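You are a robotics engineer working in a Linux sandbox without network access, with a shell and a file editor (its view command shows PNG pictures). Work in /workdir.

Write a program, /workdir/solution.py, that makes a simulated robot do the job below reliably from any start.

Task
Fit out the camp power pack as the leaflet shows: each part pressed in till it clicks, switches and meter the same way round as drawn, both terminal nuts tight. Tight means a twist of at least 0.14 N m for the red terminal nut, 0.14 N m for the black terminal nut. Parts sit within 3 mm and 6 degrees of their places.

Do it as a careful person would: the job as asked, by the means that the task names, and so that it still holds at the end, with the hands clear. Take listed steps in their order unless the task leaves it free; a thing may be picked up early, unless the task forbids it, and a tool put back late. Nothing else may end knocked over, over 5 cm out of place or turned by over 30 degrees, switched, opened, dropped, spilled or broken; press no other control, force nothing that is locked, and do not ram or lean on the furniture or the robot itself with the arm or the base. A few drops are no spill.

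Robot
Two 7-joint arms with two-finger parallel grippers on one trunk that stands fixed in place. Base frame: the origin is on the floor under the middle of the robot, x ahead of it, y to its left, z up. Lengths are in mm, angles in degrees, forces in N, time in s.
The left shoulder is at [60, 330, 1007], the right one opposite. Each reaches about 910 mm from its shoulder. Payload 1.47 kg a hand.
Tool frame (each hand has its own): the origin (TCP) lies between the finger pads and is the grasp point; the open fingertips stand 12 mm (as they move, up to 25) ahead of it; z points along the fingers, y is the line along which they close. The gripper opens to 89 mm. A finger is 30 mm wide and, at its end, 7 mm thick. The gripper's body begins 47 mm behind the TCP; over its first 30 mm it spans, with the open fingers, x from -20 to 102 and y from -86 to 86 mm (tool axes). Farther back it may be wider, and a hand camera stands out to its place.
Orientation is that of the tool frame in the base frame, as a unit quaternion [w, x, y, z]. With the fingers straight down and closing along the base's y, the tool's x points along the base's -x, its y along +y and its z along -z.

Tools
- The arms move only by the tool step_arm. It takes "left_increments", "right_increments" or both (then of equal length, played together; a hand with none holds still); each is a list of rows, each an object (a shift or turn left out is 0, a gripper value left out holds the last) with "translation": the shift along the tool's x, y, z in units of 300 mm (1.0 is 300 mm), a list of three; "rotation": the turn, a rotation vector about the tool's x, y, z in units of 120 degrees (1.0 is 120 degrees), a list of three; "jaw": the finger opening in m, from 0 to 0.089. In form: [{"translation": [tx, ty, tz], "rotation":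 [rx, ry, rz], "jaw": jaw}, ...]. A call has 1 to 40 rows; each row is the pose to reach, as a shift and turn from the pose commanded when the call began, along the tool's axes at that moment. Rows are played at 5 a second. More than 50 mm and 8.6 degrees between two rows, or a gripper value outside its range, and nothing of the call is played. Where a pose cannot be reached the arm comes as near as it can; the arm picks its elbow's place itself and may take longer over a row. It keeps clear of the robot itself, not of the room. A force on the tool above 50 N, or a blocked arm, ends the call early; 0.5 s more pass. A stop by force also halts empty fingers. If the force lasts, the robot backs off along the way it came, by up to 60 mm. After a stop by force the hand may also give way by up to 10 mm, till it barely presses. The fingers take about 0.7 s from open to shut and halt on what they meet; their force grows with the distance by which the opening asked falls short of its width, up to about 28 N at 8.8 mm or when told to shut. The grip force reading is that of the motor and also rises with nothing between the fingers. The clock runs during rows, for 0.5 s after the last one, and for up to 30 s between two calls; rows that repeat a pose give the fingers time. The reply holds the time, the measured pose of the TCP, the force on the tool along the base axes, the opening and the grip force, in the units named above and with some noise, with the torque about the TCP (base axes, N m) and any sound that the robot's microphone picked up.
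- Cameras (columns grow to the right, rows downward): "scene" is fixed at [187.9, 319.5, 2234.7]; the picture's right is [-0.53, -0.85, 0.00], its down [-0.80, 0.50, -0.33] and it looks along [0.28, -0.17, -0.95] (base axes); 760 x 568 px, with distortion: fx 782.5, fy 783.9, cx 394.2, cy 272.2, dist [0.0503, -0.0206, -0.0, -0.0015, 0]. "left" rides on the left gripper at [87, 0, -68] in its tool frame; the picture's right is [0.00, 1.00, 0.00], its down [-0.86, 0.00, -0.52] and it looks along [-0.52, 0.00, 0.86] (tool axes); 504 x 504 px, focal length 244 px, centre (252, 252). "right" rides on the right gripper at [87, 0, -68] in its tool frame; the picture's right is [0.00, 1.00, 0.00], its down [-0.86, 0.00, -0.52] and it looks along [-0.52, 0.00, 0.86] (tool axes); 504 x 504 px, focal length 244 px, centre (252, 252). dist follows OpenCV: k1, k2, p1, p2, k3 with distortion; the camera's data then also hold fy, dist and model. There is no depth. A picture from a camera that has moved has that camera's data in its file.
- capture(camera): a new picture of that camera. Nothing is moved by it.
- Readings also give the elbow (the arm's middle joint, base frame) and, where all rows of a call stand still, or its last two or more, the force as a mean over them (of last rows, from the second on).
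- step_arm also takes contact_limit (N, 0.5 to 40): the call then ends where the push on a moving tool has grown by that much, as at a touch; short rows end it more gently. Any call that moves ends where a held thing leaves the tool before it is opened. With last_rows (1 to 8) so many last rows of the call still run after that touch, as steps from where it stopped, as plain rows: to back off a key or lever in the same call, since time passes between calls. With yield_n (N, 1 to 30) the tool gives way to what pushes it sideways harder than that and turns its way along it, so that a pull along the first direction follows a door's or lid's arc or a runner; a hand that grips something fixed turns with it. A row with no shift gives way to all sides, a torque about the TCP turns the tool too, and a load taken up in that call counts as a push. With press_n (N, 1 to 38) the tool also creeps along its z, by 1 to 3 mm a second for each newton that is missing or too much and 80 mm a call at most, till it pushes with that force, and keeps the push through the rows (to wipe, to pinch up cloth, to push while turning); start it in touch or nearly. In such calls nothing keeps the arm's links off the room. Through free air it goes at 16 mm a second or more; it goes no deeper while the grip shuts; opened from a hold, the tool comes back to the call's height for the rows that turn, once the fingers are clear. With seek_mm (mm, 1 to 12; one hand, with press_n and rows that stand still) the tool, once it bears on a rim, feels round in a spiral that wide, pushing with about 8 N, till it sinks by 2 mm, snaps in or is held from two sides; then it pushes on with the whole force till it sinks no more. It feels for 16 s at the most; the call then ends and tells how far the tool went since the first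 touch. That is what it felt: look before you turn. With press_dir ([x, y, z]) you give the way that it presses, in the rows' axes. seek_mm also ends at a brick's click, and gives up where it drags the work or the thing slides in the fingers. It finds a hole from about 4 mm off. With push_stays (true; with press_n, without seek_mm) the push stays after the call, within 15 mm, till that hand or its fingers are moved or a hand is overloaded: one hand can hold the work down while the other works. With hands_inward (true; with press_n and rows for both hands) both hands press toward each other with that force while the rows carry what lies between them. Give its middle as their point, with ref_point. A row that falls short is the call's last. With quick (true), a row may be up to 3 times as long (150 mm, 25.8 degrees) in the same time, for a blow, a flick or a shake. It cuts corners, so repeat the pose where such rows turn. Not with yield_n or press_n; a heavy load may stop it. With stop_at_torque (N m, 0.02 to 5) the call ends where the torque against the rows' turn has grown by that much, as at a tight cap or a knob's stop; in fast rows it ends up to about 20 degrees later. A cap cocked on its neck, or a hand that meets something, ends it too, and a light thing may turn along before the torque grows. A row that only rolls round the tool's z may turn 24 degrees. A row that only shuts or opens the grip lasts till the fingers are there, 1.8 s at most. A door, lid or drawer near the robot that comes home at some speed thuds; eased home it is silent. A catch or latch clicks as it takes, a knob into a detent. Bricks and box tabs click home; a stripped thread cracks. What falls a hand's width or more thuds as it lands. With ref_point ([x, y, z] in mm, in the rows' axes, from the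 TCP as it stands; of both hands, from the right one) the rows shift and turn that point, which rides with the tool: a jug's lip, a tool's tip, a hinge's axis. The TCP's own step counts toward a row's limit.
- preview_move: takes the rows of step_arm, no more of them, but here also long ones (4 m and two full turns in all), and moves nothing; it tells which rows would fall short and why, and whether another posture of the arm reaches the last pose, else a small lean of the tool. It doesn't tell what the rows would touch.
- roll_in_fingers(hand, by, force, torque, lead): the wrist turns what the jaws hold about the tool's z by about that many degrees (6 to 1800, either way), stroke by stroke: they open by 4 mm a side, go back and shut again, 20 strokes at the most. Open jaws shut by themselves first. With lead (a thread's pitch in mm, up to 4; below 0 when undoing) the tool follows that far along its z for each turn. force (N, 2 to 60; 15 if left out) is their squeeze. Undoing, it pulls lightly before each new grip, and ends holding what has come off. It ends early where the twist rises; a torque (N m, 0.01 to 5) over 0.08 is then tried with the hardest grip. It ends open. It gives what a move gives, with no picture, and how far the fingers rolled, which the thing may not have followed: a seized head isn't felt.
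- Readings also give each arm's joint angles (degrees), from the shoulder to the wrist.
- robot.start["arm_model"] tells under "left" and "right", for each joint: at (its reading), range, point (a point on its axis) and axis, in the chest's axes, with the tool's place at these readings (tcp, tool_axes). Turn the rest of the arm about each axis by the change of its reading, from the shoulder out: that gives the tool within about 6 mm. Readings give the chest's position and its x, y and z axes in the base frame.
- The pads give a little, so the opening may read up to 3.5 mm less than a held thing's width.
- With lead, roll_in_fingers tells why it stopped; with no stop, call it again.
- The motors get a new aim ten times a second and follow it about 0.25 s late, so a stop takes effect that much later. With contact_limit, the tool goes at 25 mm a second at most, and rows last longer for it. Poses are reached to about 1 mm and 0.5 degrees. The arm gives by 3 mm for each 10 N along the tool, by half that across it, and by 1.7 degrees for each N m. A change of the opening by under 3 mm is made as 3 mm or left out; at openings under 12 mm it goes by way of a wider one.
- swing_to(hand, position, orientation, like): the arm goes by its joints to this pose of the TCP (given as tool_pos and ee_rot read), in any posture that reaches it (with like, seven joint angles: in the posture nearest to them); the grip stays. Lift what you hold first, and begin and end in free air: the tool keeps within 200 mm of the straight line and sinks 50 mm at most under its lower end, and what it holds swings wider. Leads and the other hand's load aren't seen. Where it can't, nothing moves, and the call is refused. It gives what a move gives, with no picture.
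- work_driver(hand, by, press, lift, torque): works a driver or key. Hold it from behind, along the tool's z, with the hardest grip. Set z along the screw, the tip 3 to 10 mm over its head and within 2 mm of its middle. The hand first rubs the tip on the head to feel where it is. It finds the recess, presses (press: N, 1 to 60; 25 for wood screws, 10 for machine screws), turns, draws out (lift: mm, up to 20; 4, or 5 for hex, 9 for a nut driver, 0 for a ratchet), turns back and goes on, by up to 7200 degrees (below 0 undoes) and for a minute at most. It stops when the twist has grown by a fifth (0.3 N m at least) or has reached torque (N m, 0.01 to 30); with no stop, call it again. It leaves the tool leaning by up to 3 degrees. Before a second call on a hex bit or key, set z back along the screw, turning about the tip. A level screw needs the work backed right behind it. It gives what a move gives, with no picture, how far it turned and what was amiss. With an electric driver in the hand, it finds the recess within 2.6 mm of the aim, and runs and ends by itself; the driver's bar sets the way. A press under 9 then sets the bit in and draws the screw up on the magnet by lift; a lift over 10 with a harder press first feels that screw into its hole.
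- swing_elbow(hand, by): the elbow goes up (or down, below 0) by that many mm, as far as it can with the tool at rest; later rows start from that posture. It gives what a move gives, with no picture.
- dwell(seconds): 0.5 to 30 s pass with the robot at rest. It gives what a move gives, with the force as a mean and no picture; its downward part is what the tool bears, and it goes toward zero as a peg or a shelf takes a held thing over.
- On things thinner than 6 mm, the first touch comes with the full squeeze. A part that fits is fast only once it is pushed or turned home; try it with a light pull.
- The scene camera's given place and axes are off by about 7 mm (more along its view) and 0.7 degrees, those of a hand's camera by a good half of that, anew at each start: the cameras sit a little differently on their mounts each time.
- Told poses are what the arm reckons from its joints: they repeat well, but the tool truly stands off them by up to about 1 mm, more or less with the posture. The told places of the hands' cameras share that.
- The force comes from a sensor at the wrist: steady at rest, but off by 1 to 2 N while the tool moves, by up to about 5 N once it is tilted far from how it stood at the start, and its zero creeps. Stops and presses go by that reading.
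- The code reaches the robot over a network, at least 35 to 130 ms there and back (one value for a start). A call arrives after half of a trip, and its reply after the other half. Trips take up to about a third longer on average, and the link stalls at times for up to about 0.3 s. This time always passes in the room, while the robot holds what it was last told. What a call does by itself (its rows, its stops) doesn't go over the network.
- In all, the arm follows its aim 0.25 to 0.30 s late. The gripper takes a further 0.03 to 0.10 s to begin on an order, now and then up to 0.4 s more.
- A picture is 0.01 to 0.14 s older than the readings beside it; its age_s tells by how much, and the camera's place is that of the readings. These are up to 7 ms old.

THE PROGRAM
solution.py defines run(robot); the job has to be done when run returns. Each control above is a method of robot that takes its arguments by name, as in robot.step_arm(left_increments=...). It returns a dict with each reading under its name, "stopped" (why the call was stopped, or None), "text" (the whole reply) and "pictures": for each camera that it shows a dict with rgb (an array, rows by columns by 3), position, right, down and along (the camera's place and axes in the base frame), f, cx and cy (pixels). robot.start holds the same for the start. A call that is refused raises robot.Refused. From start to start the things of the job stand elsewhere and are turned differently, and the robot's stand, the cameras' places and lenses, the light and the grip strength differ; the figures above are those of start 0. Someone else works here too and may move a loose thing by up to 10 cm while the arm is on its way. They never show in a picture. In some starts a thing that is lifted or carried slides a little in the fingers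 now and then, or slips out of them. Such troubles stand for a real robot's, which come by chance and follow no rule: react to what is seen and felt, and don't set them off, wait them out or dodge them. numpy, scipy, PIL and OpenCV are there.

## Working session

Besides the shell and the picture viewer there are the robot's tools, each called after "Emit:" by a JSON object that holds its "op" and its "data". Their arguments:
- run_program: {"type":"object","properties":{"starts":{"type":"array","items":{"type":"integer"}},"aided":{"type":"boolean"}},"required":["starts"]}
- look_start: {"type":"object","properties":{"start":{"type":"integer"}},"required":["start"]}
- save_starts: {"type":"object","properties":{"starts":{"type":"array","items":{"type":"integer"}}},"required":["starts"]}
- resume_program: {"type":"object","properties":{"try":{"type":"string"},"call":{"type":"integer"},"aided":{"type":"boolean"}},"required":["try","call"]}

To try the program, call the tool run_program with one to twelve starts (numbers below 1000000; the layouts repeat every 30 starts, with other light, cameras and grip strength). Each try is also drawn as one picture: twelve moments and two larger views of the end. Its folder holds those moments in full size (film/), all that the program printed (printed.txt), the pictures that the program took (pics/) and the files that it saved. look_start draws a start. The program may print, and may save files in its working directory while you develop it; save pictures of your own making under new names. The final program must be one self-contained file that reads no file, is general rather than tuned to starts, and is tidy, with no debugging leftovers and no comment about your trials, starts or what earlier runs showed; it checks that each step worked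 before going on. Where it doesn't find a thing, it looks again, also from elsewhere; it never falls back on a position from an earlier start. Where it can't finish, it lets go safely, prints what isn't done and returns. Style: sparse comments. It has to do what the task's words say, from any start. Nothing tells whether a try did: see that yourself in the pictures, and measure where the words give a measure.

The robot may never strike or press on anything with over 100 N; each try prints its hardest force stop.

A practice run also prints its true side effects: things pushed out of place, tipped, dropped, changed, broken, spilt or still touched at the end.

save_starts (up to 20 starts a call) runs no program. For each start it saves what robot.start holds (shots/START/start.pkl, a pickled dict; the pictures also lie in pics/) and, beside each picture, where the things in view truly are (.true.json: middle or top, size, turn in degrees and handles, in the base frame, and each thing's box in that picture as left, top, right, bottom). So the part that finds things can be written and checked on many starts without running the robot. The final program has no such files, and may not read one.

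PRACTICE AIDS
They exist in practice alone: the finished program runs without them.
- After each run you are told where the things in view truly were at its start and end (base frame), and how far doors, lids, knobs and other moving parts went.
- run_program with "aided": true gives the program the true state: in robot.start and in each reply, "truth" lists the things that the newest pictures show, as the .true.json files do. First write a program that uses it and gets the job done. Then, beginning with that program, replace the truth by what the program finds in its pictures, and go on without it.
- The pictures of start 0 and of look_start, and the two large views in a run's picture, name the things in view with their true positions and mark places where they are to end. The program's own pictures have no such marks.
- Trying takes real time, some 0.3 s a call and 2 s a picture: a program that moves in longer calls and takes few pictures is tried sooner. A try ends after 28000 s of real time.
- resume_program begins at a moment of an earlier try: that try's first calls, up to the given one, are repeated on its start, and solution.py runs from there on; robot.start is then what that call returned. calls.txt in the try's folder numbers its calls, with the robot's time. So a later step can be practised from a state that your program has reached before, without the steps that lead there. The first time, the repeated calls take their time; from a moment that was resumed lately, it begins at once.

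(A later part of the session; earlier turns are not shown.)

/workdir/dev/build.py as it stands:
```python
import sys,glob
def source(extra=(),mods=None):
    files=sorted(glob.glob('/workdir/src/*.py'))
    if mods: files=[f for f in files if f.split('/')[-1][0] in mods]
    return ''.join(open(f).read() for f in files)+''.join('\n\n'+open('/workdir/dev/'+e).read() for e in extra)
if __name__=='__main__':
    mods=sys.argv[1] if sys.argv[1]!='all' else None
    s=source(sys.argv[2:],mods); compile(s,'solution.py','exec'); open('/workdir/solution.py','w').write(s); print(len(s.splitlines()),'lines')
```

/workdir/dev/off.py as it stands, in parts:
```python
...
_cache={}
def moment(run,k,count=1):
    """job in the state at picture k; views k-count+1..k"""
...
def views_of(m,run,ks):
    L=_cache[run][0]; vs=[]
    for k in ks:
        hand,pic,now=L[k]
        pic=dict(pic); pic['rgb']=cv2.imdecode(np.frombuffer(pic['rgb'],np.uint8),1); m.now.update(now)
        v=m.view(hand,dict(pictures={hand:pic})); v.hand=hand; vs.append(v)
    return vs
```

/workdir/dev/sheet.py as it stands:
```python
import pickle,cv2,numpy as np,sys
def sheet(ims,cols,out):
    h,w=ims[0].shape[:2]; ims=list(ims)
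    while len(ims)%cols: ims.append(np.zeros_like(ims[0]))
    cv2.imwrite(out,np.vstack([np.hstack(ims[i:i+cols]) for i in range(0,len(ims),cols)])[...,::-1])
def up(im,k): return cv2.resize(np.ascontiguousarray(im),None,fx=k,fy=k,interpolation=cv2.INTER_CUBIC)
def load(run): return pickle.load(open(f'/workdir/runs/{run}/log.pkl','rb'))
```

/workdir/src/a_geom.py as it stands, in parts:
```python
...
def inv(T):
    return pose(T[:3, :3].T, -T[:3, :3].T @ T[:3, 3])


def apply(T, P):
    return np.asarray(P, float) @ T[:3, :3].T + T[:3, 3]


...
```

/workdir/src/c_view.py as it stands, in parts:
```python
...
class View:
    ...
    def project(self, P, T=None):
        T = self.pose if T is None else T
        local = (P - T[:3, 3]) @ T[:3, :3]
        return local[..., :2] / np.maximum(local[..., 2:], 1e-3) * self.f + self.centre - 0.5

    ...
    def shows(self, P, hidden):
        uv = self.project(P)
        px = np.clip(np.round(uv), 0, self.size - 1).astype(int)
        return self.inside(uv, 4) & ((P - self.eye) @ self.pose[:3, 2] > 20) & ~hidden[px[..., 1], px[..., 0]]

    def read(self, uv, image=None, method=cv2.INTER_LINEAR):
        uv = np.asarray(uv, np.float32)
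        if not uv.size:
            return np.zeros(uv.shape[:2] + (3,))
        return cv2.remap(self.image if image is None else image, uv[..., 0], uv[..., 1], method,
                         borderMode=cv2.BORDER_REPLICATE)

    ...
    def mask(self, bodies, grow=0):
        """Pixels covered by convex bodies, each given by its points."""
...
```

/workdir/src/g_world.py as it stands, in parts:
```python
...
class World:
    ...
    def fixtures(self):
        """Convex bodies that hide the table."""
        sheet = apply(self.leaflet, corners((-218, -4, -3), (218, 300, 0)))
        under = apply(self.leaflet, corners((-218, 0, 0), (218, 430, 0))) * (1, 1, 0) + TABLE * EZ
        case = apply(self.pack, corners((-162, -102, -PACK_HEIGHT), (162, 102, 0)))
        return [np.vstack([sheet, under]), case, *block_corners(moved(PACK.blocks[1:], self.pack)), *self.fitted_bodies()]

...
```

```bash
cd /workdir && cat src/c_view.py src/e_stock.py
```

```text
# ---------------------------------------------------------------- pictures

class Camera:
    """What has been learnt about one hand camera."""

    def __init__(self):
        self.offset = np.zeros(6)
        self.grey = None


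class View:
    """One picture, with colours scaled so that the table is 1."""

    def __init__(self, picture, camera, tool, robot):
        self.camera, self.tool, self.robot = camera, tool, robot
        self.rgb = picture["rgb"]
        self.f, self.centre = picture["f"], np.array([picture["cx"], picture["cy"]])
        u, _, vt = np.linalg.svd(np.column_stack([picture["right"], picture["down"], picture["along"]]))
        self.told = pose(u @ vt, picture["position"])
        self.size = np.array(self.rgb.shape[1::-1])
        self.nudge = np.zeros(3)
        self.update()

    def placed(self, offset, nudge):
        return shift(*nudge) @ self.told @ pose(rotvec(offset[3:]), offset[:3])

    def update(self):
        self.pose = self.placed(self.camera.offset, self.nudge)
        self.eye = self.pose[:3, 3]
        grey = self.camera.grey if self.camera.grey is not None else np.median(self.rgb, (0, 1))
        self.image = cv2.GaussianBlur((self.rgb / grey).astype(np.float32), (0, 0), 0.6)
        self.hidden = self.mask(block_corners(self.robot), 2)

    def project(self, P, T=None):
        T = self.pose if T is None else T
        local = (P - T[:3, 3]) @ T[:3, :3]
        return local[..., :2] / np.maximum(local[..., 2:], 1e-3) * self.f + self.centre - 0.5

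    def rays(self, uv):
        flat = (np.asarray(uv, float) + 0.5 - self.centre) / self.f
        return np.concatenate([flat, np.ones_like(flat[..., :1])], -1) @ self.pose[:3, :3].T

    def on_plane(self, uv, z):
        d = self.rays(uv)
        return self.eye + d * ((z - self.eye[2]) / np.minimum(d[..., 2:], -1e-3))

    def inside(self, uv, margin=2):
        return np.all((uv >= margin) & (uv <= self.size - 1 - margin), axis=-1)

    def shows(self, P, hidden):
        uv = self.project(P)
        px = np.clip(np.round(uv), 0, self.size - 1).astype(int)
        return self.inside(uv, 4) & ((P - self.eye) @ self.pose[:3, 2] > 20) & ~hidden[px[..., 1], px[..., 0]]

    def read(self, uv, image=None, method=cv2.INTER_LINEAR):
        uv = np.asarray(uv, np.float32)
        if not uv.size:
            return np.zeros(uv.shape[:2] + (3,))
        return cv2.remap(self.image if image is None else image, uv[..., 0], uv[..., 1], method,
                         borderMode=cv2.BORDER_REPLICATE)

    def hull(self, P):
        depth = (P - self.eye) @ self.pose[:3, 2] - 10
        if np.any(depth < 0):
            i, j = np.nonzero((depth[:, None] > 0) & (depth < 0))
            P = np.vstack([P[depth > 0], P[i] + (P[j] - P[i]) * (depth[i] / (depth[i] - depth[j]))[:, None]])
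        return cv2.convexHull(self.project(P).astype(np.float32))[:, 0]

    def mask(self, bodies, grow=0):
        """Pixels covered by convex bodies, each given by its points."""
        out = np.zeros(self.rgb.shape[:2], np.uint8)
        for P in bodies:
            if np.any((P - self.eye) @ self.pose[:3, 2] > 10):
                cv2.fillConvexPoly(out, np.round(self.hull(P) * 16).astype(np.int32), 1, shift=4)
        if grow:
            out = cv2.dilate(out, cv2.getStructuringElement(cv2.MORPH_ELLIPSE, (2 * grow + 1,) * 2))
        return out > 0


class Outline:
    """The edges of a shape that a view should show, and the colour step expected across each.

    Edges are left out where the mask `hidden` covers them, where blocks in `screens` stand
    before them, and below the height `floor`.
    """

    def __init__(self, view, shape, T, paint=None, hidden=None, ground="table", screens=None, floor=0.0):
        eye = apply(inv(T), view.eye)
        sight = shape.sample - eye
        facing = np.einsum("nij,nj->ni", shape.faces, unit(sight)) < -0.03
        rim = facing[:, 0] != facing[:, 1]
        flat = np.array([s.flat for s in shape.solids])[shape.owner]
        keep = np.where(flat, facing[:, 1], rim | (facing.all(1) & shape.sharp))
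        P = apply(T, shape.sample)
        uv = view.project(P)
        keep &= P[:, 2] > floor
        if screens is None:
            keep &= view.shows(P, view.hidden if hidden is None else hidden)
        else:
            keep &= view.shows(P, np.zeros_like(view.hidden))
            keep[keep] = first_hit(screens, view.eye, P[keep] - view.eye) > 1
        i = np.flatnonzero(keep)
        reach = np.linalg.norm(sight[i], axis=1)
        i = i[shape.cast(eye, sight[i])[0] > 1 - 0.3 / reach]
        along = view.project(P[i] + shape.tangent[i] @ T[:3, :3].T * 0.2) - uv[i]
        long_enough = np.linalg.norm(along, axis=1) > 0.06 * view.f / np.linalg.norm(sight[i], axis=1)
        i, along = i[long_enough], unit(along[long_enough])
        self.view, self.points, self.tangent = view, shape.sample[i], shape.tangent[i]
        self.uv, self.normal = uv[i], np.c_[along[:, 1], -along[:, 0]]
        palette = np.array([COLOURS[s.tint(paint)] for s in shape.solids] + [COLOURS[ground]])
        sides = [shape.cast(eye, view.rays(self.uv + sign * 1.3 * self.normal) @ T[:3, :3])[1] for sign in (1, -1)]
        step = self.steps(palette, *sides)
        self.step, self.known = unit(step), np.linalg.norm(step, axis=1) > 0.3

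    @staticmethod
    def steps(palette, ahead, behind):
        return palette[ahead] - palette[behind]

    def search(self, reach):
        """Finds each edge across its line; returns the image points and their weights."""
        s = np.arange(-reach - 0.5, reach + 0.6, 0.25)
        values = self.view.read(self.uv[:, None] + self.normal[:, None] * s[:, None], method=cv2.INTER_CUBIC)
        slope, s = values[:, 4:] - values[:, :-4], s[2:-2]
        strength = np.where(self.known[:, None], np.einsum("nsc,nc->ns", slope, self.step), np.linalg.norm(slope, axis=2))
        best = (strength * np.exp(-0.35 * (s / reach) ** 2)).argmax(1)
        rows = np.arange(len(best))
        for _ in range(3):
            best = np.clip(best, 1, len(s) - 2)
            best += np.sign(strength[rows, best + 1] - strength[rows, best - 1]).astype(int) * (
                np.maximum(strength[rows, best + 1], strength[rows, best - 1]) > strength[rows, best])
        peak = (best > 0) & (best < len(s) - 1)
        best = np.clip(best, 1, len(s) - 2)
        a, b, c = (strength[rows, best + k] for k in (-1, 0, 1))
        self.offset = s[best] + 0.25 * np.clip(0.5 * (a - c) / np.minimum(a - 2 * b + c, -1e-6), -1, 1)
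        self.weight = peak * np.clip((b - 0.025) / 0.12, 0, 1) * np.where(self.known, 1.0, 0.5)
        self.found = self.uv + self.normal * self.offset[:, None]
        return self

    def error(self, T, camera=None):
        return ((self.view.project(apply(T, self.points), camera) - self.found) * self.normal).sum(1)

    def support(self):
        """Share of the expected edges that the picture shows in their place."""
        if len(self.uv) < 8:
            return 0.0
        self.search(2.0)
        full = np.where(self.known, 1.0, 0.25)
        hit = np.minimum(self.weight * 2.5, 1) * np.exp(-(self.offset / 0.9) ** 2)
        return float((hit * full).sum() / full.sum())


class ShadedOutline(Outline):
    """The outline of a part in the hand's shadow, before a ground of any brightness."""

    @staticmethod
    def steps(palette, ahead, behind):
        shade = np.log(palette + 0.12)
        step = shade[ahead] - shade[behind]
        on_rim, black = (ahead < 0) != (behind < 0), shade[np.maximum(ahead, behind)].max(1) < -0.6
        return step - step.mean(1, keepdims=True) * (on_rim & ~black)[:, None]

    def scores(self, T, moves, line):
        """How plainly the picture shows the edges that run along a line, after each of some moves."""
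        k = np.flatnonzero(np.abs(self.tangent @ T[:3, :3].T @ line) > 0.6)
        if len(k) < 5:
            return np.zeros(len(moves))
        points, tangent, normal, known = self.points[k], self.tangent[k], self.normal[k], self.known[k]
        between = points[:, None] - points
        apart = np.linalg.norm(between, axis=2)
        same_edge = (np.linalg.norm(np.cross(between, tangent), axis=2) <= 0.3 * apart) & (apart < 9) & (tangent @ tangent.T > 0.7)
        uv, shade = self.view.project(apply(T, points) + moves[:, None]), np.log(self.view.image + 0.12)
        slope = same_edge / same_edge.sum(1, keepdims=True) @ (self.view.read(uv + 0.9 * normal, shade)
                                                               - self.view.read(uv - 0.9 * normal, shade))
        step = self.step[k] * known[:, None]
        along = (slope * step).sum(2)
        rest = np.linalg.norm(slope - along[..., None] * step, axis=2)
        return np.tanh((along + np.where(known, 0.4, 1.0) * rest) / 0.3).mean(1)


def support(outlines):
    return float(np.average([o.support() for o in outlines], weights=[len(o.uv) + 1 for o in outlines]))


def refine(outlines, shape, T, sigma, reaches=(4, 3, 2, 1.5), axes=None):
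    """Moves a pose until the shape's edges meet those in the pictures.

    `outlines(T)` gives the outlines at a pose; `sigma` is the doubt about the given pose,
    in mm along and degrees about `axes` through the shape's middle.
    """
    frame = pose(np.eye(3) if axes is None else axes, apply(T, shape.middle))
    local = inv(frame) @ T
    sigma = np.asarray(sigma, float)

    def at(x):
        return frame @ pose(rotvec(np.radians(x[3:])), x[:3]) @ local

    x = np.zeros(6)
    for reach in reaches:
        lines = [o.search(reach) for o in outlines(at(x)) if len(o.uv) >= 4]
        if not lines:
            break
        weight = np.concatenate([o.weight for o in lines])

        def errors(x):
            return np.concatenate([o.error(at(x)) for o in lines])

        J = np.column_stack([(errors(x + d) - errors(x)) / 0.02 for d in np.eye(6) * 0.02])
        for scale in np.linspace(reach * 0.5, max(0.35, reach * 0.22), 4):
            r = errors(x)
            w = weight / (1 + (r / scale) ** 2) ** 2 / 0.8 ** 2
            H = J.T @ (J * w[:, None]) + np.diag(sigma ** -2)
            x = x - np.linalg.solve(H, J.T @ (w * r) + x / sigma ** 2)
    return at(x)


# ---------------------------------------------------------------- finding the loose things

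HUES = dict(red=(2, 8), orange=(25, 7), wood=(35, 8), yellow=(47, 8), green=(125, 25), blue=(221, 16))
SEEDS = list(HUES) + ["black", "white", "clear"]
STOCK = [step[:2] for step in STEPS] + [(RACK, "wood"), (BLOCK, "wood")]


def by_kind(pairs):
    return {kind: list(dict.fromkeys(c for k, c in pairs if k is kind)) for kind, _ in pairs}


def likeness(rgb):
    """How much each pixel looks like each colour, on a ground that is 1."""
    hue, sat, value = np.moveaxis(cv2.cvtColor(np.maximum(rgb, 1e-3), cv2.COLOR_RGB2HSV), -1, 0)
    blueness = (rgb[..., 2] - rgb[..., 0]) / np.maximum(value, 0.3)
    vivid, dull = ramp(sat, 0.15, 0.3) * ramp(value, 0.25, 0.45), ramp(sat, 0.28, 0.16)
    out = {name: vivid * ramp(np.abs(wrap(hue - centre)), 1.7 * width, width) for name, (centre, width) in HUES.items()}
    out["black"] = ramp(value, 0.9, 0.6) * ramp(sat * value, 0.18, 0.1)
    out["hole"] = ramp(value, 0.72, 0.55)
    out["white"] = out["grey"] = dull * ramp(value, 0.35, 0.5) * (0.75 + ramp(np.abs(value - 1), 0.03, 0.07) / 4)
    out["clear"] = ramp(blueness, 0.02, 0.05) * dull * ramp(value, 0.6, 0.72)
    out["bright"] = dull * ramp(value, 1.05, 1.12)
    out["bare"] = ramp(sat, 0.2, 0.1) * ramp(value, 0.58, 0.88) * (1 - out["bright"])
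    return out


def gains(like):
    """For each colour, how much better it explains each pixel than the bare ground does."""
    out = {name: 1.25 * value - 0.25 - 0.75 * like["bare"] - 0.25 * like["bare"] * value
           for name, value in like.items()}
    out["grey"] = out["grey"] - 0.6 * like["black"]
    out["white"] = out["white"] - like["black"]
    out["glass"] = 0.6 - 1.4 * like["bright"] - 0.4 * like["bare"]
    out["clear"] = like["grey"] * (1 - like["hole"]) * (2 * like["clear"] - 1)
    return out


class Sight:
    """A view of the table or of the pack's face, evened out so that this ground is 1 all over."""

    def __init__(self, view, world, on_pack=False):
        self.view, self.on_pack = view, on_pack
        ground, covers, holes = world.face() if on_pack else (world.table, world.fixtures(), [])
        self.level = world.pack[2, 3] if on_pack else TABLE
        self.hidden = view.hidden | ~view.mask([ground]) | view.mask(covers, 3)
        small = cv2.resize(view.image, None, fx=1 / 6, fy=1 / 6, interpolation=cv2.INTER_AREA)
        shown = cv2.resize(np.float32(self.hidden), small.shape[1::-1], interpolation=cv2.INTER_AREA) == 0
        light = np.ones(3, np.float32)
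        for tint, dark, blur in ((0.1, 0.7, 40), (0.035, 0.85, 12), (0.025, 0.9, 5), (0.02, 0.92, 4)):
            ratio = small / light
            value = ratio.mean(2)
            bare = np.float32(shown & (np.ptp(ratio, axis=2) < tint) & (value > dark) & (value * dark < 1))[..., None]
            light = ((cv2.GaussianBlur(small * bare, (0, 0), blur) + 0.01 * light)
                     / (cv2.GaussianBlur(bare, (0, 0), blur)[..., None] + 0.01))
        self.image = view.image / cv2.resize(light, view.image.shape[1::-1])
        self.hidden |= view.mask(holes, 3) & (self.image[..., 1:].max(2) < 1.08) & (self.image[..., 0] < 1.3)
        self.taken, self.fitted = {}, [t.blocks() for t in world.things if t.fitted and on_pack]

    def covered(self, but=None, hidden=None):
        out = (self.hidden if hidden is None else hidden).flatten()
        for thing, pixels in self.taken.items():
            out[pixels] |= thing is not but
        return out.reshape(self.hidden.shape)

    def take(self, thing):
        grow = 2 + int(1.5 * self.view.f / np.linalg.norm(thing.middle - self.view.eye))
        self.taken[thing] = np.flatnonzero(self.view.mask(thing.bodies(), grow))

    def sample(self, P, but=None):
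        """How much points look like each colour, and which of them are shown."""
        like = likeness(self.view.read(self.view.project(P), self.image))
        if self.on_pack:
            like["clear"] = like["bright"]
        return like, self.view.shows(P, self.covered(but))

    def labels(self, shape, T, P):
        """Which solid should be seen at each of the points."""
        rays = P.reshape(-1, 3) - self.view.eye
        reach, solid = shape.cast(apply(inv(T), self.view.eye), rays @ T[:3, :3])
        return np.where(self.view.eye[2] + reach * rays[:, 2] > self.level - 0.5, solid, -1)

    def outliner(self, thing, but=None):
        """A function that gives a thing's outline at a pose."""
        hidden = self.covered(but, self.view.hidden if self.on_pack else None)
        ground = "face" if self.on_pack else "table"
        return lambda T: Outline(self.view, thing.kind.shape, T, thing.colour, hidden, ground, floor=self.level - 0.5)


def best_sights(sights, spot, radius, but=None, count=3):
    """The views that show a spot best."""
    P = square(spot, 4, radius / 4)
    worth = np.array([(s.view.shows(P, s.covered(but)).mean() * (s.view.eye - spot)[2]) ** 2
                      / np.sum((s.view.eye - spot) ** 2) ** 2 for s in sights])
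    return [sights[k] for k in np.argsort(-worth)[:count] if worth[k] > 0.15 * worth.max()]


def match(sights, kind, colours, spot, but=None):
    """For each way that a kind can rest, its likeliest rough poses near a spot: (score, thing)."""
    shape = kind.shape
    cell, half, reach = kind.radius / 15, 21, 13
    centre = np.array([*spot[:2], sights[0].level + 12])
    ways = [((k, lift), yaw) for k, yaw in kind.ways
            for lift in ({0, -kind.sink, 14} if sights[0].on_pack and kind.rests[k][2, 2] > 0.9 else {0})]
    poses = [pose(rot(EZ, yaw), centre + (lift - 12) * EZ) @ kind.rests[k] for (k, lift), yaw in ways]
    scores = np.zeros((len(poses), len(colours), (2 * reach + 1) ** 2), np.float32)
    for sight in sights:
        like, shown = sight.sample(square(centre, half + reach, cell), but)
        gain = gains(like)
        seen = np.array([sight.labels(shape, T, square(centre, half, cell)) for T in poses])
        for name in {s.colour for s in shape.solids}:
            template = np.float32(np.isin(seen, [i for i, s in enumerate(shape.solids) if s.colour == name]))
            for k, colour in enumerate(colours if name == "paint" else [name]):
                windows = sliding_window_view(np.float32(gain[colour] * shown), (2 * half + 1,) * 2)
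                product = template @ windows.reshape(scores.shape[2], -1).T
                scores[:, slice(k, k + 1) if name == "paint" else slice(None)] += product[:, None]
    steps, out = square(np.zeros(3), reach, cell).reshape(-1, 3), []
    for lie in sorted({lie for lie, _ in ways}):
        mine = [way for way in range(len(ways)) if ways[way][0] == lie]
        for _ in range(2):
            if mine:
                way, k, at = np.unravel_index(np.argmax(scores[mine]), scores[mine].shape)
                out.append((scores[mine[way], k, at] * cell ** 2 * (1.0 if lie[0] < kind.usual else 0.85),
                            Thing(kind, colours[k], shift(*steps[at]) @ poses[mine[way]])))
                mine = [w for w in mine if abs(wrap(ways[w][1] - ways[mine[way]][1])) > 20]
    return out


def explained(sights, thing, but=None):
    """The area that a thing explains better than the bare table, the area shown and the area hidden."""
    cell = thing.kind.radius / 24
    P = square(thing.middle, 36, cell)
    total = area = unseen = 0.0
    for sight in sights:
        like, shown = sight.sample(P, but)
        gain, seen = gains(like), sight.labels(thing.kind.shape, thing.pose, P).reshape(shown.shape)
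        for i, solid in enumerate(thing.kind.shape.solids):
            total += gain[solid.tint(thing.colour)][shown & (seen == i)].sum()
        area += (shown & (seen >= 0)).sum()
        unseen += (~shown & (seen >= 0)).sum()
    return np.array([total, area, unseen]) * cell ** 2


def settle(sights, thing, but=None):
    """Fits a thing's pose to its edges; on the pack it may lie aslant."""
    shape, outliners = thing.kind.shape, [s.outliner(thing, but) for s in sights]

    def outlines(T):
        return [outliner(T) for outliner in outliners]

    nearest = min(np.linalg.norm(s.view.eye - thing.middle) for s in sights)
    first = float(np.clip((2 + thing.kind.radius / 30) * sights[0].view.f / nearest, 2.5, 7))
    thing.pose = refine(outlines, shape, thing.pose, (2, 2, 0.01, 0.01, 0.01, 8), np.geomspace(first, 1.5, 4))
    thing.fit = support(outlines(thing.pose))
    if sights[0].on_pack:
        aslant = refine(outlines, shape, thing.pose, (2, 2, 3, 8, 8, 8), np.geomspace(1.5 * first, 1.5, 7))
        fit = support(outlines(aslant))
        if fit > thing.fit + 0.07:
            thing.pose, thing.fit = aslant, fit
    return thing


def worth(sights, thing, but=None):
    """Settles a thing's pose and tells how well the views bear it out; 0 if they do not."""
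    gain, area, unseen = explained(sights, settle(sights, thing, but), but) / len(sights)
    thing.share = gain / max(area, 1)
    plain = thing.fit > 0.3 and thing.share > 0.2 or thing.fit > 0.12 and thing.kind is COVER and thing.share > 0.4
    if thing.kind is not COVER and any(clearance(thing.blocks()[None], other)[0] < -4 for other in sights[0].fitted):
        return 0.0
    return gain * (thing.fit + 0.1) if plain and area > (0.2 if sights[0].on_pack else 0.6) * unseen else 0.0


def identify(sights, spot, kinds, but=None):
    """The thing that best explains what the views show at a spot, if any does, and its worth."""
    found = []
    for kind, colours in kinds.items():
        chosen = best_sights(sights, spot, kind.radius, but)
        rough = match(chosen, kind, colours, spot, but) if chosen else []
        if rough and kind.radius > 50:
            chosen = best_sights(sights, rough[0][1].middle, kind.radius, but) or chosen
            rough = match(chosen, kind, colours, rough[0][1].middle, but)
        found += [(score / len(chosen), thing, chosen) for score, thing in rough]
    found.sort(key=lambda entry: -entry[0])
    rated = [(thing, worth(chosen, thing, but)) for score, thing, chosen in found[:7] if score > 0.6 * found[0][0]]
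    return max([(None, 0.0)] + rated, key=lambda entry: entry[1])


def discover(sights, centre, radius, wanted):
    """Finds the things round a spot that are not accounted for yet."""
    cell = 3.0
    P = square((*centre[:2], sights[0].level + 10), int(radius / cell), cell)
    likes, weights = [], []
    for sight in sights:
        like, shown = sight.sample(P)
        like["white"], like["black"] = like["bright"], like["black"] * like["hole"]
        likes.append(np.float16([like[name] for name in SEEDS]))
        weights.append(shown * np.float32((300 / np.linalg.norm(P - sight.view.eye, axis=2)) ** 4))
    total = np.maximum(sum(weights), 0.3)
    tried, found = np.zeros(total.shape, bool), []
    maps = None
    while True:
        if maps is None:
            maps = sum(like * (w * s.view.shows(P, s.covered())) for like, w, s in zip(likes, weights, sights)) / total
            maps = ndimage.gaussian_filter(maps, (0, 2, 2))
        strength = maps.sum(0) * ~tried
        at = np.unravel_index(np.argmax(strength), strength.shape)
        if strength[at] < 0.35:
            return found
        present = {name for name, value in zip(SEEDS, maps[(slice(None), *at)]) if value > 0.2 * strength[at]}
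        kinds = {kind: colours for kind, colours in wanted.items()
                 if present & {s.tint(c) for s in kind.shape.solids for c in colours if not s.flat}}
        tried |= np.linalg.norm(P - P[at], axis=2) < 14
        thing = identify(sights, P[at], kinds)[0]
        if thing:
            found.append(thing)
            maps = None
            for sight in sights:
                sight.take(thing)
```

```bash
cd /workdir && cat src/j_watch.py src/m_job.py
```

```text
# ---------------------------------------------------------------- keeping watch

TABLE_SPOTS = ((70, 150, 350), (60, -190, 300), (280, -130, 300), (300, 110, 300), (510, 90, 300), (520, -130, 300))
SIDES = np.array([0, 25, -25, 50, -50, 90, -90, 180])


class Watcher(Planner):
    """Keeps what is known of the scene up to date."""

    def survey(self):
        world = self.world
        views = [self.view(hand, self.robot.start) for hand in HANDS]
        for hand in HANDS:
            self.park(hand)
        for _ in range(3):
            self.spot_pack(views)
            close, wide = [], []
            for hand in HANDS[::-1]:
                self.park(other(hand))
                close += self.look_round_pack(hand)
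                wide += self.look_over_table(hand)
            world.pack = calibrate(close, world.pack, (10, 7, 5, 3, 2, 1.5))
            if support([Outline(v, PACK, world.pack) for v in close]) > 0.4:
                break
            views = close
        else:
            raise Trouble("the pack does not look as expected")
        for view in wide:
            view.update()
        learn_grey(close + wide, world.pack)
        world.table, world.leaflet, _ = find_table(close + wide, world.pack)
        self.take_stock(close + wide)

    def spot_pack(self, views):
        """Finds the pack in these pictures, or else in new ones from above."""
        for y in (120, -120, 260, -260, None):
            pack, score = find_pack(views) if views else (None, 0.0)
            if score > 0.55:
                self.world.pack = calibrate(views, pack, (6, 4, 3))
                return
            if y is not None:
                hand = HANDS[y < 0]
                self.park(other(hand))
                views = [v for v in [self.look(hand, np.array([540, y, TABLE]), 440, SIDES)] if v]
        raise Trouble("the pack is not to be seen")

    def look_round_pack(self, hand):
        pack, side = self.world.pack, -np.sign(self.arms[hand].shoulder[1])
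        out = heading(pack[:3, 3] - self.arms[hand].shoulder)
        views = [self.look(hand, apply(pack, (side * x, y, 0)), distance, sides, tilts) for x, y, distance, sides, tilts in (
            (40, 60, 400, (heading(pack[:3, 1]), out), (31, 40)),
            (40, 0, 230, (out + 90, out + 60, out + 40), (31, 20, 10)),
            (40, 30, 250, (out + 150, out + 180), (0, -10, -20)),
            (60, -20, 170, (out - 90, out - 60, out - 40), (31, 20, 10)))]
        return [v for v in views if v]

    def look_over_table(self, hand, turn=0):
        pack, side = self.world.pack, -np.sign(self.arms[hand].shoulder[1])
        views = [self.look(hand, apply(pack, (side * x, y, -PACK_HEIGHT)), distance,
                           heading(pack[:3, 1]) + turn + SIDES, (31, 42, 18, 5)) for x, y, distance in TABLE_SPOTS]
        return [v for v in views if v]

    def take_stock(self, views):
        world = self.world
        world.things = [t for t in world.things if t.fitted or world.on_pack(t.middle)]
        world.things += discover([Sight(v, world) for v in views], apply(world.pack, (0, 100, 0)), 660, by_kind(self.missing()))

    def missing(self):
        """What the kit has and is not accounted for."""
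        out = list(STOCK)
        for thing in self.world.things + [hold.thing for hold in self.held.values() if hold]:
            if (thing.kind, thing.colour) in out:
                out.remove((thing.kind, thing.colour))
        return out

    def loads(self):
        return [apply(self.tool(hand) @ hold.pose, hold.thing.kind.shape.points) for hand, hold in self.held.items() if hold]

    def review(self, views, centre, radius=130.0, target=None):
        """Brings the things round a spot up to date; returns those that the views bear out."""
        world, seen, on_pack = self.world, [], self.world.on_pack(centre)
        sights = [Sight(view, world, on_pack) for view in views]
        for sight, thing in itertools.product(sights, world.loose()):
            sight.take(thing)
        for sight in sights:
            sight.hidden |= sight.view.mask(self.loads(), 4)
        for thing in sorted(world.loose(), key=lambda t: t is target):
            if np.linalg.norm((thing.middle - centre)[:2]) < radius + thing.kind.radius / 2 and world.on_pack(thing.middle) == on_pack:
                seen += [thing] if self.confirm(sights, thing, thing is target) else []
        wanted = {**by_kind([(t.kind, t.colour) for t in world.loose() if not on_pack]), **by_kind(self.missing())}
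        for thing in sorted(discover(sights, centre, radius, wanted), key=lambda t: -t.fit):
            twins = [t for t in world.loose() if (t.kind, t.colour) == (thing.kind, thing.colour) and t not in seen
                     and np.linalg.norm(t.middle - thing.middle) < 125]
            if (thing.kind, thing.colour) not in self.missing():
                if not twins or thing.fit < 0.45:
                    continue
                world.things.remove(twins[0])
            world.things.append(thing)
            seen.append(thing)
        return seen

    def confirm(self, sights, thing, closely):
        """Corrects a thing's pose, or forgets the thing if its place is bare; True if it was seen."""
        chosen = best_sights(sights, thing.middle, thing.kind.radius, thing)
        gain, area, unseen = explained(chosen, thing, thing)
        if area <= (0.6 if closely else 1.5) * unseen:
            return False
        best = Thing(thing.kind, thing.colour, thing.pose)
        value = worth(chosen, best, thing)
        if not value or best.fit < (0.7 if closely else 0.45):
            rival, more = identify(sights, thing.middle, {thing.kind: [thing.colour]}, thing)
            if more > 1.15 * value:
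                best, value = rival, more
        if value:
            if thing.kind is COVER and best.pose[:3, 2] @ thing.pose[:3, 2] < -0.5:
                best.pose = best.pose @ OVERTURNED
            thing.pose, thing.fit = best.pose, best.fit
            if closely and thing.kind is FUSE:
                thing.colour = max(by_kind(STOCK)[FUSE], key=lambda colour: explained(
                    chosen, Thing(FUSE, colour, thing.pose), thing)[0] + 0.2 * area * (colour == thing.colour))
        elif gain < -0.1 * area:
            self.forget(thing)
        for sight in sights:
            del sight.taken[thing]
            if thing in self.world.things:
                sight.take(thing)
        return value > 0

    def forget(self, thing):
        self.world.things.remove(thing)
        self.hints.append(thing.middle)

    def onlooker(self, spot):
        """The hand to look at a spot with; the other makes way."""
        hand = min(HANDS, key=lambda h: np.linalg.norm(spot - self.arms[h].shoulder) + 1000 * bool(self.held[h]))
        self.park(other(hand))
        return hand

    def look_at(self, spot, distance, radius, target=None):
        """Looks down on a spot from two or three sides and reviews what lies there."""
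        hand, on_pack = self.onlooker(spot), self.world.on_pack(spot)
        spot = np.array([*spot[:2], self.world.pack[2, 3] if on_pack else TABLE])
        out = heading(spot - self.arms[hand].shoulder)
        ways = ((0, (31, 42, 18)), (75, (10, 25)), (-75, (10, 25)))[:2 + on_pack]
        views = [self.look(hand, spot, distance, out + turn + SIDES, tilts) for turn, tilts in ways]
        return self.review([v for v in views if v], spot, radius, target) if any(views) else []

    def search(self, kind, colour):
        """Looks for a part that is not accounted for: where things have gone from, on the pack and over the table."""
        def wanted():
            return (kind, colour) in self.missing()

        del self.hints[:-3]
        while self.hints and wanted():
            self.look_at(self.hints.pop(), 300, 240)
        for turn in (0, 70):
            if wanted():
                views = []
                for hand in HANDS:
                    self.park(other(hand))
                    views += self.look_over_table(hand, turn)
                self.take_stock(views)
            for x in (-80, 80):
                if wanted():
                    self.look_at(apply(self.world.pack, (x, 0, 0)), 230 - turn / 2, 140)

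    def candidates(self, kind, colour):
        """The loose parts of a kind and colour, those on the pack first; if none is known, they are looked for."""
        for again in (False, True):
            if again:
                self.search(kind, colour)
            found = [t for t in self.world.loose() if t.kind is kind and t.colour == colour]
            if found:
                return [t for t in found if self.world.on_pack(t.middle)] or found
        raise Lost(f"the {colour} {kind.name} is not to be seen")

    def sight_pack(self, view, guess):
        """The pack's pose as a close view shows it."""
        world = self.world
        hidden = view.hidden | view.mask([apply(guess @ inv(world.pack), b) for b in world.fitted_bodies()] + self.loads(), 3)

        def outlines(T):
            return [Outline(view, PACK, T, hidden=hidden)]

        pack = refine(outlines, PACK, guess, (1, 1, 0.7, 0.02, 0.02, 0.2), (5, 3, 2, 1.5))
        return pack, support(outlines(pack))

    def screens(self):
        return np.concatenate([self.blocks(hand)[:13] for hand in HANDS] + [moved(PACK.blocks[:1], self.world.pack)])

    def has_slid(self, hand, view):
        """Looks whether the held part has slid along the pads, and if so notes where to."""
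        hold, tool, screens = self.held[hand], self.tool(hand), self.screens()
        if hold.thing.kind is COVER:
            return False
        pivot, turns = shift(z=tip(hold.width) - 5), np.arange(-21, 22, 3)
        moves = np.array([(x, 0, z) for x in np.arange(-4.5, 4.6, 0.75) for z in np.arange(-0.75, 10, 0.75)])
        poses = [pivot @ pose(rot(EY, turn)) @ inv(pivot) @ hold.pose for turn in turns]
        scores = np.array([ShadedOutline(view, hold.thing.kind.shape, tool @ T, hold.thing.colour, screens=screens).scores(
            tool @ T, moves @ tool[:3, :3].T, tool[:3, 1]) for T in poses])
        in_place = scores[np.abs(turns) <= 3][:, np.abs(moves).max(1) < 1].max()
        scores -= 0.2 * ((turns[:, None] / 20) ** 2 + (moves[:, 0] / 5) ** 2 + ((moves[:, 2] - 2) / 9) ** 2)
        turn, move = np.unravel_index(np.argmax(scores), scores.shape)
        if scores[turn, move] < in_place + 0.2:
            return False
        hold.pose = shift(*moves[move]) @ poses[turn]
        return True

    def locate(self, hand, view, ground="table", sigma=(0.8, 0.2, 0.4, 0.2, 0.5, 0.3)):
        """Makes small corrections to where a part sits in the fingers."""
        hold, tool, screens = self.held[hand], self.tool(hand), self.screens()
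        thing, shape = hold.thing, hold.thing.kind.shape
        hold.pose = inv(tool) @ refine(lambda T: [Outline(view, shape, T, thing.colour, ground=ground, screens=screens)],
                                       shape, tool @ hold.pose, sigma, (5, 3.5, 2, 1.5), tool[:3, :3])

    def read_marks(self, hand, view):
        """Corrects how far a round part is turned in the fingers, by the marks on its top; False if none are seen."""
        hold, shape = self.held[hand], self.held[hand].thing.kind.shape
        P = square((0, 0, shape.hi[2]), 60, 0.25)
        inside = ramp(np.linalg.norm(P[..., :2], axis=2), 15.5, 13.5)
        marks = np.any([np.all((P > s.lo)[..., :2] & (P < s.hi)[..., :2], axis=2) for s in shape.solids if s.flat], 0)
        pattern = inside * (marks - np.average(marks, weights=inside))

        def top(turn):
            return view.read(view.project(apply(self.tool(hand) @ hold.pose @ pose(rot(EZ, turn)), P))).mean(2)

        def contrast(turn):
            return -(top(turn) * pattern).sum() / (pattern ** 2).sum()

        def sharpness(turn):
            return sum(((slope * inside).sum(1 - axis) ** 2).sum() for axis, slope in enumerate(np.gradient(top(turn))))

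        rough = max(np.arange(-180, 180, 5) / hold.thing.kind.turns, key=contrast)
        if contrast(rough) < 0.05:
            return False
        hold.pose = hold.pose @ pose(rot(EZ, max(rough + np.arange(-10, 10.1, 0.5), key=sharpness)))
        return True


# ---------------------------------------------------------------- the job

class Job(Fitter):
    """Works through the leaflet's steps."""

    def step(self, kind, colour, x, y):
        """Fits one part, taking up the work again after mishaps."""
        self.aim_at(x, y)
        for _ in range(10):
            try:
                if not self.gather(kind):
                    self.bring(kind, colour)
                return
            except Lost:
                raise
            except Exception as trouble:
                print(f"{colour} {kind.name}: {trouble}")
                self.known = {}
                self.recover()
        raise Trouble(f"the {colour} {kind.name} could not be fitted")

    def gather(self, kind):
        """Looks for what has slipped: on the pack, in its place and on the table; True if it ends up fitted."""
        world = self.world
        while self.fallen:
            thing, spot = self.fallen.pop()
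            self.mislaid.append((thing.kind, thing.colour))
            nearest = apply(world.pack, np.clip(apply(inv(world.pack), spot), (-110, -50, 0), (110, 50, 0)))
            if np.linalg.norm((nearest - spot)[:2]) < 130:
                self.find_pack_again()
                self.look_at(nearest, 240, 200)
            place = (world.pack @ self.site)[:2, 3]
            there = [t for t in world.loose() if t.kind is kind
                     and np.linalg.norm(t.middle[:2] - place) < (20 if world.in_doubt(t) else 6 * t.upright)]
            world.things = [t for t in world.things if t not in there]
            if not there and self.mislaid[-1] in self.missing():
                self.look_at(spot * (1, 1, 0), 300, 240)
            in_place = thing.kind is kind and (there or np.linalg.norm(spot[:2] - place) < 40)
            if in_place and self.mislaid[-1] in self.missing() and self.retake(thing):
                return True
        while self.mislaid:
            self.search(*self.mislaid.pop())
        return False

    def bring(self, kind, colour):
        if any(self.held.values()):
            raise Trouble("a hand is not free")
        if kind is COVER:
            self.free_key()
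        hand = self.fetch(kind, colour)
        if self.held[hand].rest[2, 2] < 0.9:
            self.hand_over(hand)
            hand = other(hand)
        self.fit(hand)

    def free_key(self):
        """Moves the key out now if that takes the cover, which will not be at hand later."""
        for _ in range(3):
            key = self.candidates(KEY, "red")[0]
            plan = None if self.any_picks(key) else self.slide_plan(key)
            if not (isinstance(plan, Slide) and plan.means == "stick"):
                return
            self.slide(plan)

    def recover(self):
        """Frees the hands and lays down what they hold."""
        for hand in sorted(HANDS, key=lambda h: bool(self.held[h])):
            for _ in range(3):
                try:
                    self.draw_back(hand)
                    if self.held[hand]:
                        self.set_aside(hand)
                    self.park(hand)
                    break
                except Exception as trouble:
                    print(f"{hand} hand: {trouble}")

    def draw_back(self, hand):
        self.unload(hand, 8.0)
        if self.room(hand, [self.tool(hand)], None, self.world.obstacles())[0] < 25 and not self.pull_out(hand):
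            spot = self.tool(hand)[:3, 3]
            if self.held[hand] and self.world.on_pack(spot):
                self.fallen.append((self.let_go(hand, 9), spot))
                self.rise(hand, 50)

    def finish(self):
        """Takes the hands clear; what cannot be set aside is put down where it is."""
        self.recover()
        for hand in HANDS:
            with contextlib.suppress(Trouble):
                if self.held[hand]:
                    self.lower(hand, self.tool(hand)[2, 3] - TABLE)
                    self.let_go(hand, 14)
                    self.rise(hand, 120)


def run(robot):
    job, done = Job(robot), 0
    try:
        job.survey()
        for step in STEPS:
            job.step(*step)
            done += 1
    except Trouble as trouble:
        print(f"Stopped: {trouble}.")
    job.finish()
    if done < len(STEPS):
        print("Not fitted: " + ", ".join(f"{colour} {kind.name}" for kind, colour, _, _ in STEPS[done:]))
    else:
        print("All parts are fitted.")
```

```bash
cd /workdir && cat src/g_world.py && cat > dev/t_expo.py <<'E'
from off import *
import sys
for run in sys.argv[1:]:
    m,_=moment(run,22); L=_cache[run][0]
    out=[]
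    for k in list(range(20))+list(range(22,len(L),max(1,len(L)//25))):
        v=views_of(m,run,[k])[0]
        w=m.world
        P=apply(w.pack,np.stack(np.meshgrid(np.arange(-560,560,10.),np.arange(-180,200,10.),-85.),-1))
        sh=v.shows(P,v.hidden|v.mask(w.fixtures(),4))
        if sh.sum()<50: out.append(np.nan); continue
        out.append(np.median(v.read(v.project(P))[sh].mean(1)))
    out=np.array(out)
    print(run,'survey %.2f..%.2f'%(np.nanmin(out[:20]),np.nanmax(out[:20])),'later %.2f..%.2f'%(np.nanmin(out[20:]),np.nanmax(out[20:])), np.round(apply(inv(w.pack),w.table)[[0,2],:2]).ravel())
    if len(sys.argv)<3: print(out)
E
cd dev && export OMP_NUM_THREADS=1 OPENBLAS_NUM_THREADS=1 && python t_expo.py 031_start3 && python t_expo.py $(ls ../runs | grep -E "^0(29|30|31)")
```

```text
# ---------------------------------------------------------------- what stands where

class Trouble(Exception):
    """A step did not work out."""


class Blocked(Trouble):
    """An arm cannot get where it is to go."""


class Lost(Trouble):
    """A part cannot be found."""


class Thing:
    """A loose thing, or a part that has been fitted."""

    def __init__(self, kind, colour, T):
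        self.kind, self.colour, self.pose = kind, colour, T
        self.fitted, self.fit, self.share = False, 0.0, 0.0

    def __str__(self):
        return f"{self.colour} {self.kind.name}"

    @property
    def middle(self):
        return apply(self.pose, self.kind.shape.middle)

    @property
    def rest(self):
        return int(np.argmax([rest[2, :3] @ self.pose[2, :3] for rest in self.kind.rests]))

    @property
    def upright(self):
        return self.kind.rests[self.rest][2, 2] > 0.9

    def blocks(self):
        return moved(self.kind.shape.blocks, self.pose)

    def bodies(self):
        return [apply(self.pose, s.points) for s in self.kind.shape.solids if not s.flat]


class Hold:
    """A thing in a hand: its pose in the tool frame, the opening that holds it, and how it would rest."""

    def __init__(self, thing, T, width, rest):
        self.thing, self.pose, self.width, self.rest = thing, T, width, rest

    def blocks(self):
        return moved(self.thing.kind.shape.blocks, self.pose)


class World:
    """The table, the pack, the leaflet and the things round them, as last seen."""

    def __init__(self, shoulders):
        self.pack = self.leaflet = self.table = None
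        self.things = []
        self.columns = np.array([block((x - 62, y - 62, TABLE), (x + 62, y + 62, z + 50)) for x, y, z in shoulders])

    def loose(self):
        return [t for t in self.things if not t.fitted]

    def within(self, P):
        """How far points lie inside the table's edge."""
        outline = np.float32(self.table[:, :2])
        return np.array([cv2.pointPolygonTest(outline, (float(x), float(y)), True) for x, y, _ in P])

    def on_pack(self, spot):
        x, y, z = apply(inv(self.pack), spot)
        return abs(x) < 165 and abs(y) < 105 and z > -10

    def in_doubt(self, thing):
        """True for a thing on the pack whose pose the pictures do not quite bear out."""
        return self.on_pack(thing.middle) and thing.fit < 0.55

    def face(self):
        """The corners of the pack's face, convex bodies that hide it, and its holes."""
        holes = [s for s in PACK.solids[1:] if s.flat and s.colour in ("hole", "black")]
        return (apply(self.pack, corners((-160, -100, 0), (160, 100, 0))),
                [apply(self.pack, s.points) for s in PACK.solids[1:] if s not in holes] + self.fitted_bodies(),
                [apply(self.pack, s.points) for s in holes])

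    def fitted_bodies(self):
        return [body for t in self.things if t.fitted for body in t.bodies()]

    def fixtures(self):
        """Convex bodies that hide the table."""
        sheet = apply(self.leaflet, corners((-218, -4, -3), (218, 300, 0)))
        under = apply(self.leaflet, corners((-218, 0, 0), (218, 430, 0))) * (1, 1, 0) + TABLE * EZ
        case = apply(self.pack, corners((-162, -102, -PACK_HEIGHT), (162, 102, 0)))
        return [np.vstack([sheet, under]), case, *block_corners(moved(PACK.blocks[1:], self.pack)), *self.fitted_bodies()]

    def obstacles(self, skip=None, floor=TABLE):
        """Blocks for all that stands in the way, but for a thing or a list of things."""
        skip = skip if isinstance(skip, list) else [skip]
        if self.pack is None:
            return np.concatenate([[block((-500, -2000, 0), (2000, 2000, 1005))], self.columns])
        out = [[block((-500, -2000, 0), (2000, 2000, floor))], self.columns, moved(PACK.blocks, self.pack)]
        if self.leaflet is None:
            out.append(moved(block((-420, 180, -85), (420, 700, 180))[None], self.pack))
        else:
            out.append(moved(block((-222, -4, -12), (222, 305, 4))[None], self.leaflet))
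        return np.concatenate(out + [t.blocks() for t in self.things if t not in skip])Traceback (most recent call last):
  File "/workdir/dev/t_expo.py", line 4, in <module>
    m,_=moment(run,22); L=_cache[run][0]
                          ^^^^^^
NameError: name '_cache' is not defined
```

```bash
cd /workdir/dev && export OMP_NUM_THREADS=1 OPENBLAS_NUM_THREADS=1 && sed -i 's/^from off import \*/from off import *; from off import _cache/' t_expo.py && python t_expo.py 031_start3 && python t_expo.py $(ls ../runs | grep -E "^0(29|30|31)")
```

```text
Traceback (most recent call last):
  File "/workdir/dev/t_expo.py", line 12, in <module>
    out.append(np.median(v.read(v.project(P))[sh].mean(1)))
                         ~~~~~~~~~~~~~~~~~~~~^^^^
IndexError: boolean index did not match indexed array along axis 2; size of axis is 3 but size of corresponding boolean axis is 1
```

```bash
cd /workdir/dev && export OMP_NUM_THREADS=1 OPENBLAS_NUM_THREADS=1 && sed -i 's/-85.),-1))$/-85.),-1)[:,:,0])/' t_expo.py && python t_expo.py 031_start3 && python t_expo.py $(ls ../runs | grep -E "^0(29|30|31)")
```

```text
031_start3 survey 0.92..1.26 later 0.93..1.21 [-384. -208.  644.  340.]
[1.04 1.   0.99 1.02 0.98 0.99 1.02 0.92 1.03 1.03 0.95 0.98 1.09 0.98 1.17 1.09 1.04 1.06 1.26 1.16 1.02 1.03 1.   1.13 1.11 1.12 0.98 1.02 0.97 0.95 1.21 1.03 1.05
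 0.93 1.19 1.15 1.02 1.09 1.11 0.93 1.01 0.96 1.02 1.01]
029_start30 survey 0.97..1.13 later 0.93..1.11 [-644. -208.  644.  404.]
029_start31 survey 0.92..1.13 later 0.91..1.17 [-644. -208.  644.  384.]
029_start32 survey 0.92..1.13 later 0.93..1.13 [-644. -208.  644.  420.]
029_start33 survey 0.97..1.19 later 0.87..1.24 [-644. -208.  644.  396.]
029_start35 survey 0.93..1.15 later 0.91..1.12 [-644. -208.  644.  404.]
029_start36 survey 0.92..1.11 later 0.97..1.12 [-644. -208.  644.  392.]
029_start51 survey 0.91..1.12 later 0.92..1.16 [-644. -208.  644.  404.]
029_start53 survey 0.91..1.14 later 0.88..1.13 [-644. -208.  644.  420.]
029_start54 survey 0.95..1.15 later 0.90..1.13 [-644. -208.  644.  404.]
029_start55 survey 0.93..1.15 later 0.94..1.23 [-644. -208.  644.  408.]
030_start37 survey 0.92..1.11 later 0.93..1.12 [-644. -208.  644.  400.]
030_start38 survey 0.94..1.15 later 0.95..1.14 [-644. -208.  644.  384.]
030_start39 survey 0.97..1.14 later 0.92..1.25 [-644. -208.  644.  392.]
030_start40 survey 0.96..1.10 later 0.87..1.09 [-644. -208.  644.  424.]
030_start41 survey 0.96..1.15 later 1.00..1.22 [-644. -208.  648.  416.]
030_start42 survey 0.96..1.14 later 0.90..1.11 [-640. -208.  644.  416.]
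030_start43 survey 0.93..1.10 later 0.88..1.12 [-644. -208.  644.  412.]
030_start44 survey 0.94..1.13 later 0.80..1.26 [-644. -208.  644.  396.]
030_start45 survey 0.96..1.10 later 0.93..1.10 [-644. -209.  644.  411.]
030_start46 survey 0.93..1.10 later 0.98..1.28 [-644. -208.  644.  396.]
031_start1 survey 0.94..1.08 later 0.87..1.26 [-644. -208.  644.  392.]
031_start10 survey 0.93..1.21 later 0.90..1.15 [-644. -208.  644.  404.]
031_start14 survey 0.90..1.15 later 0.88..1.15 [-644. -208.  644.  396.]
031_start17 survey 0.91..1.10 later 0.89..1.11 [-644. -208.  644.  376.]
031_start3 survey 0.92..1.26 later 0.93..1.21 [-384. -208.  644.  340.]
031_start4 survey 0.93..1.14 later 0.81..1.07 [-644. -208.  644.  400.]
031_start6 survey 0.92..1.09 later 0.83..1.09 [-644. -208.  644.  408.]
031_start8 survey 0.95..1.11 later 0.87..1.12 [-644. -208.  644.  392.]
```

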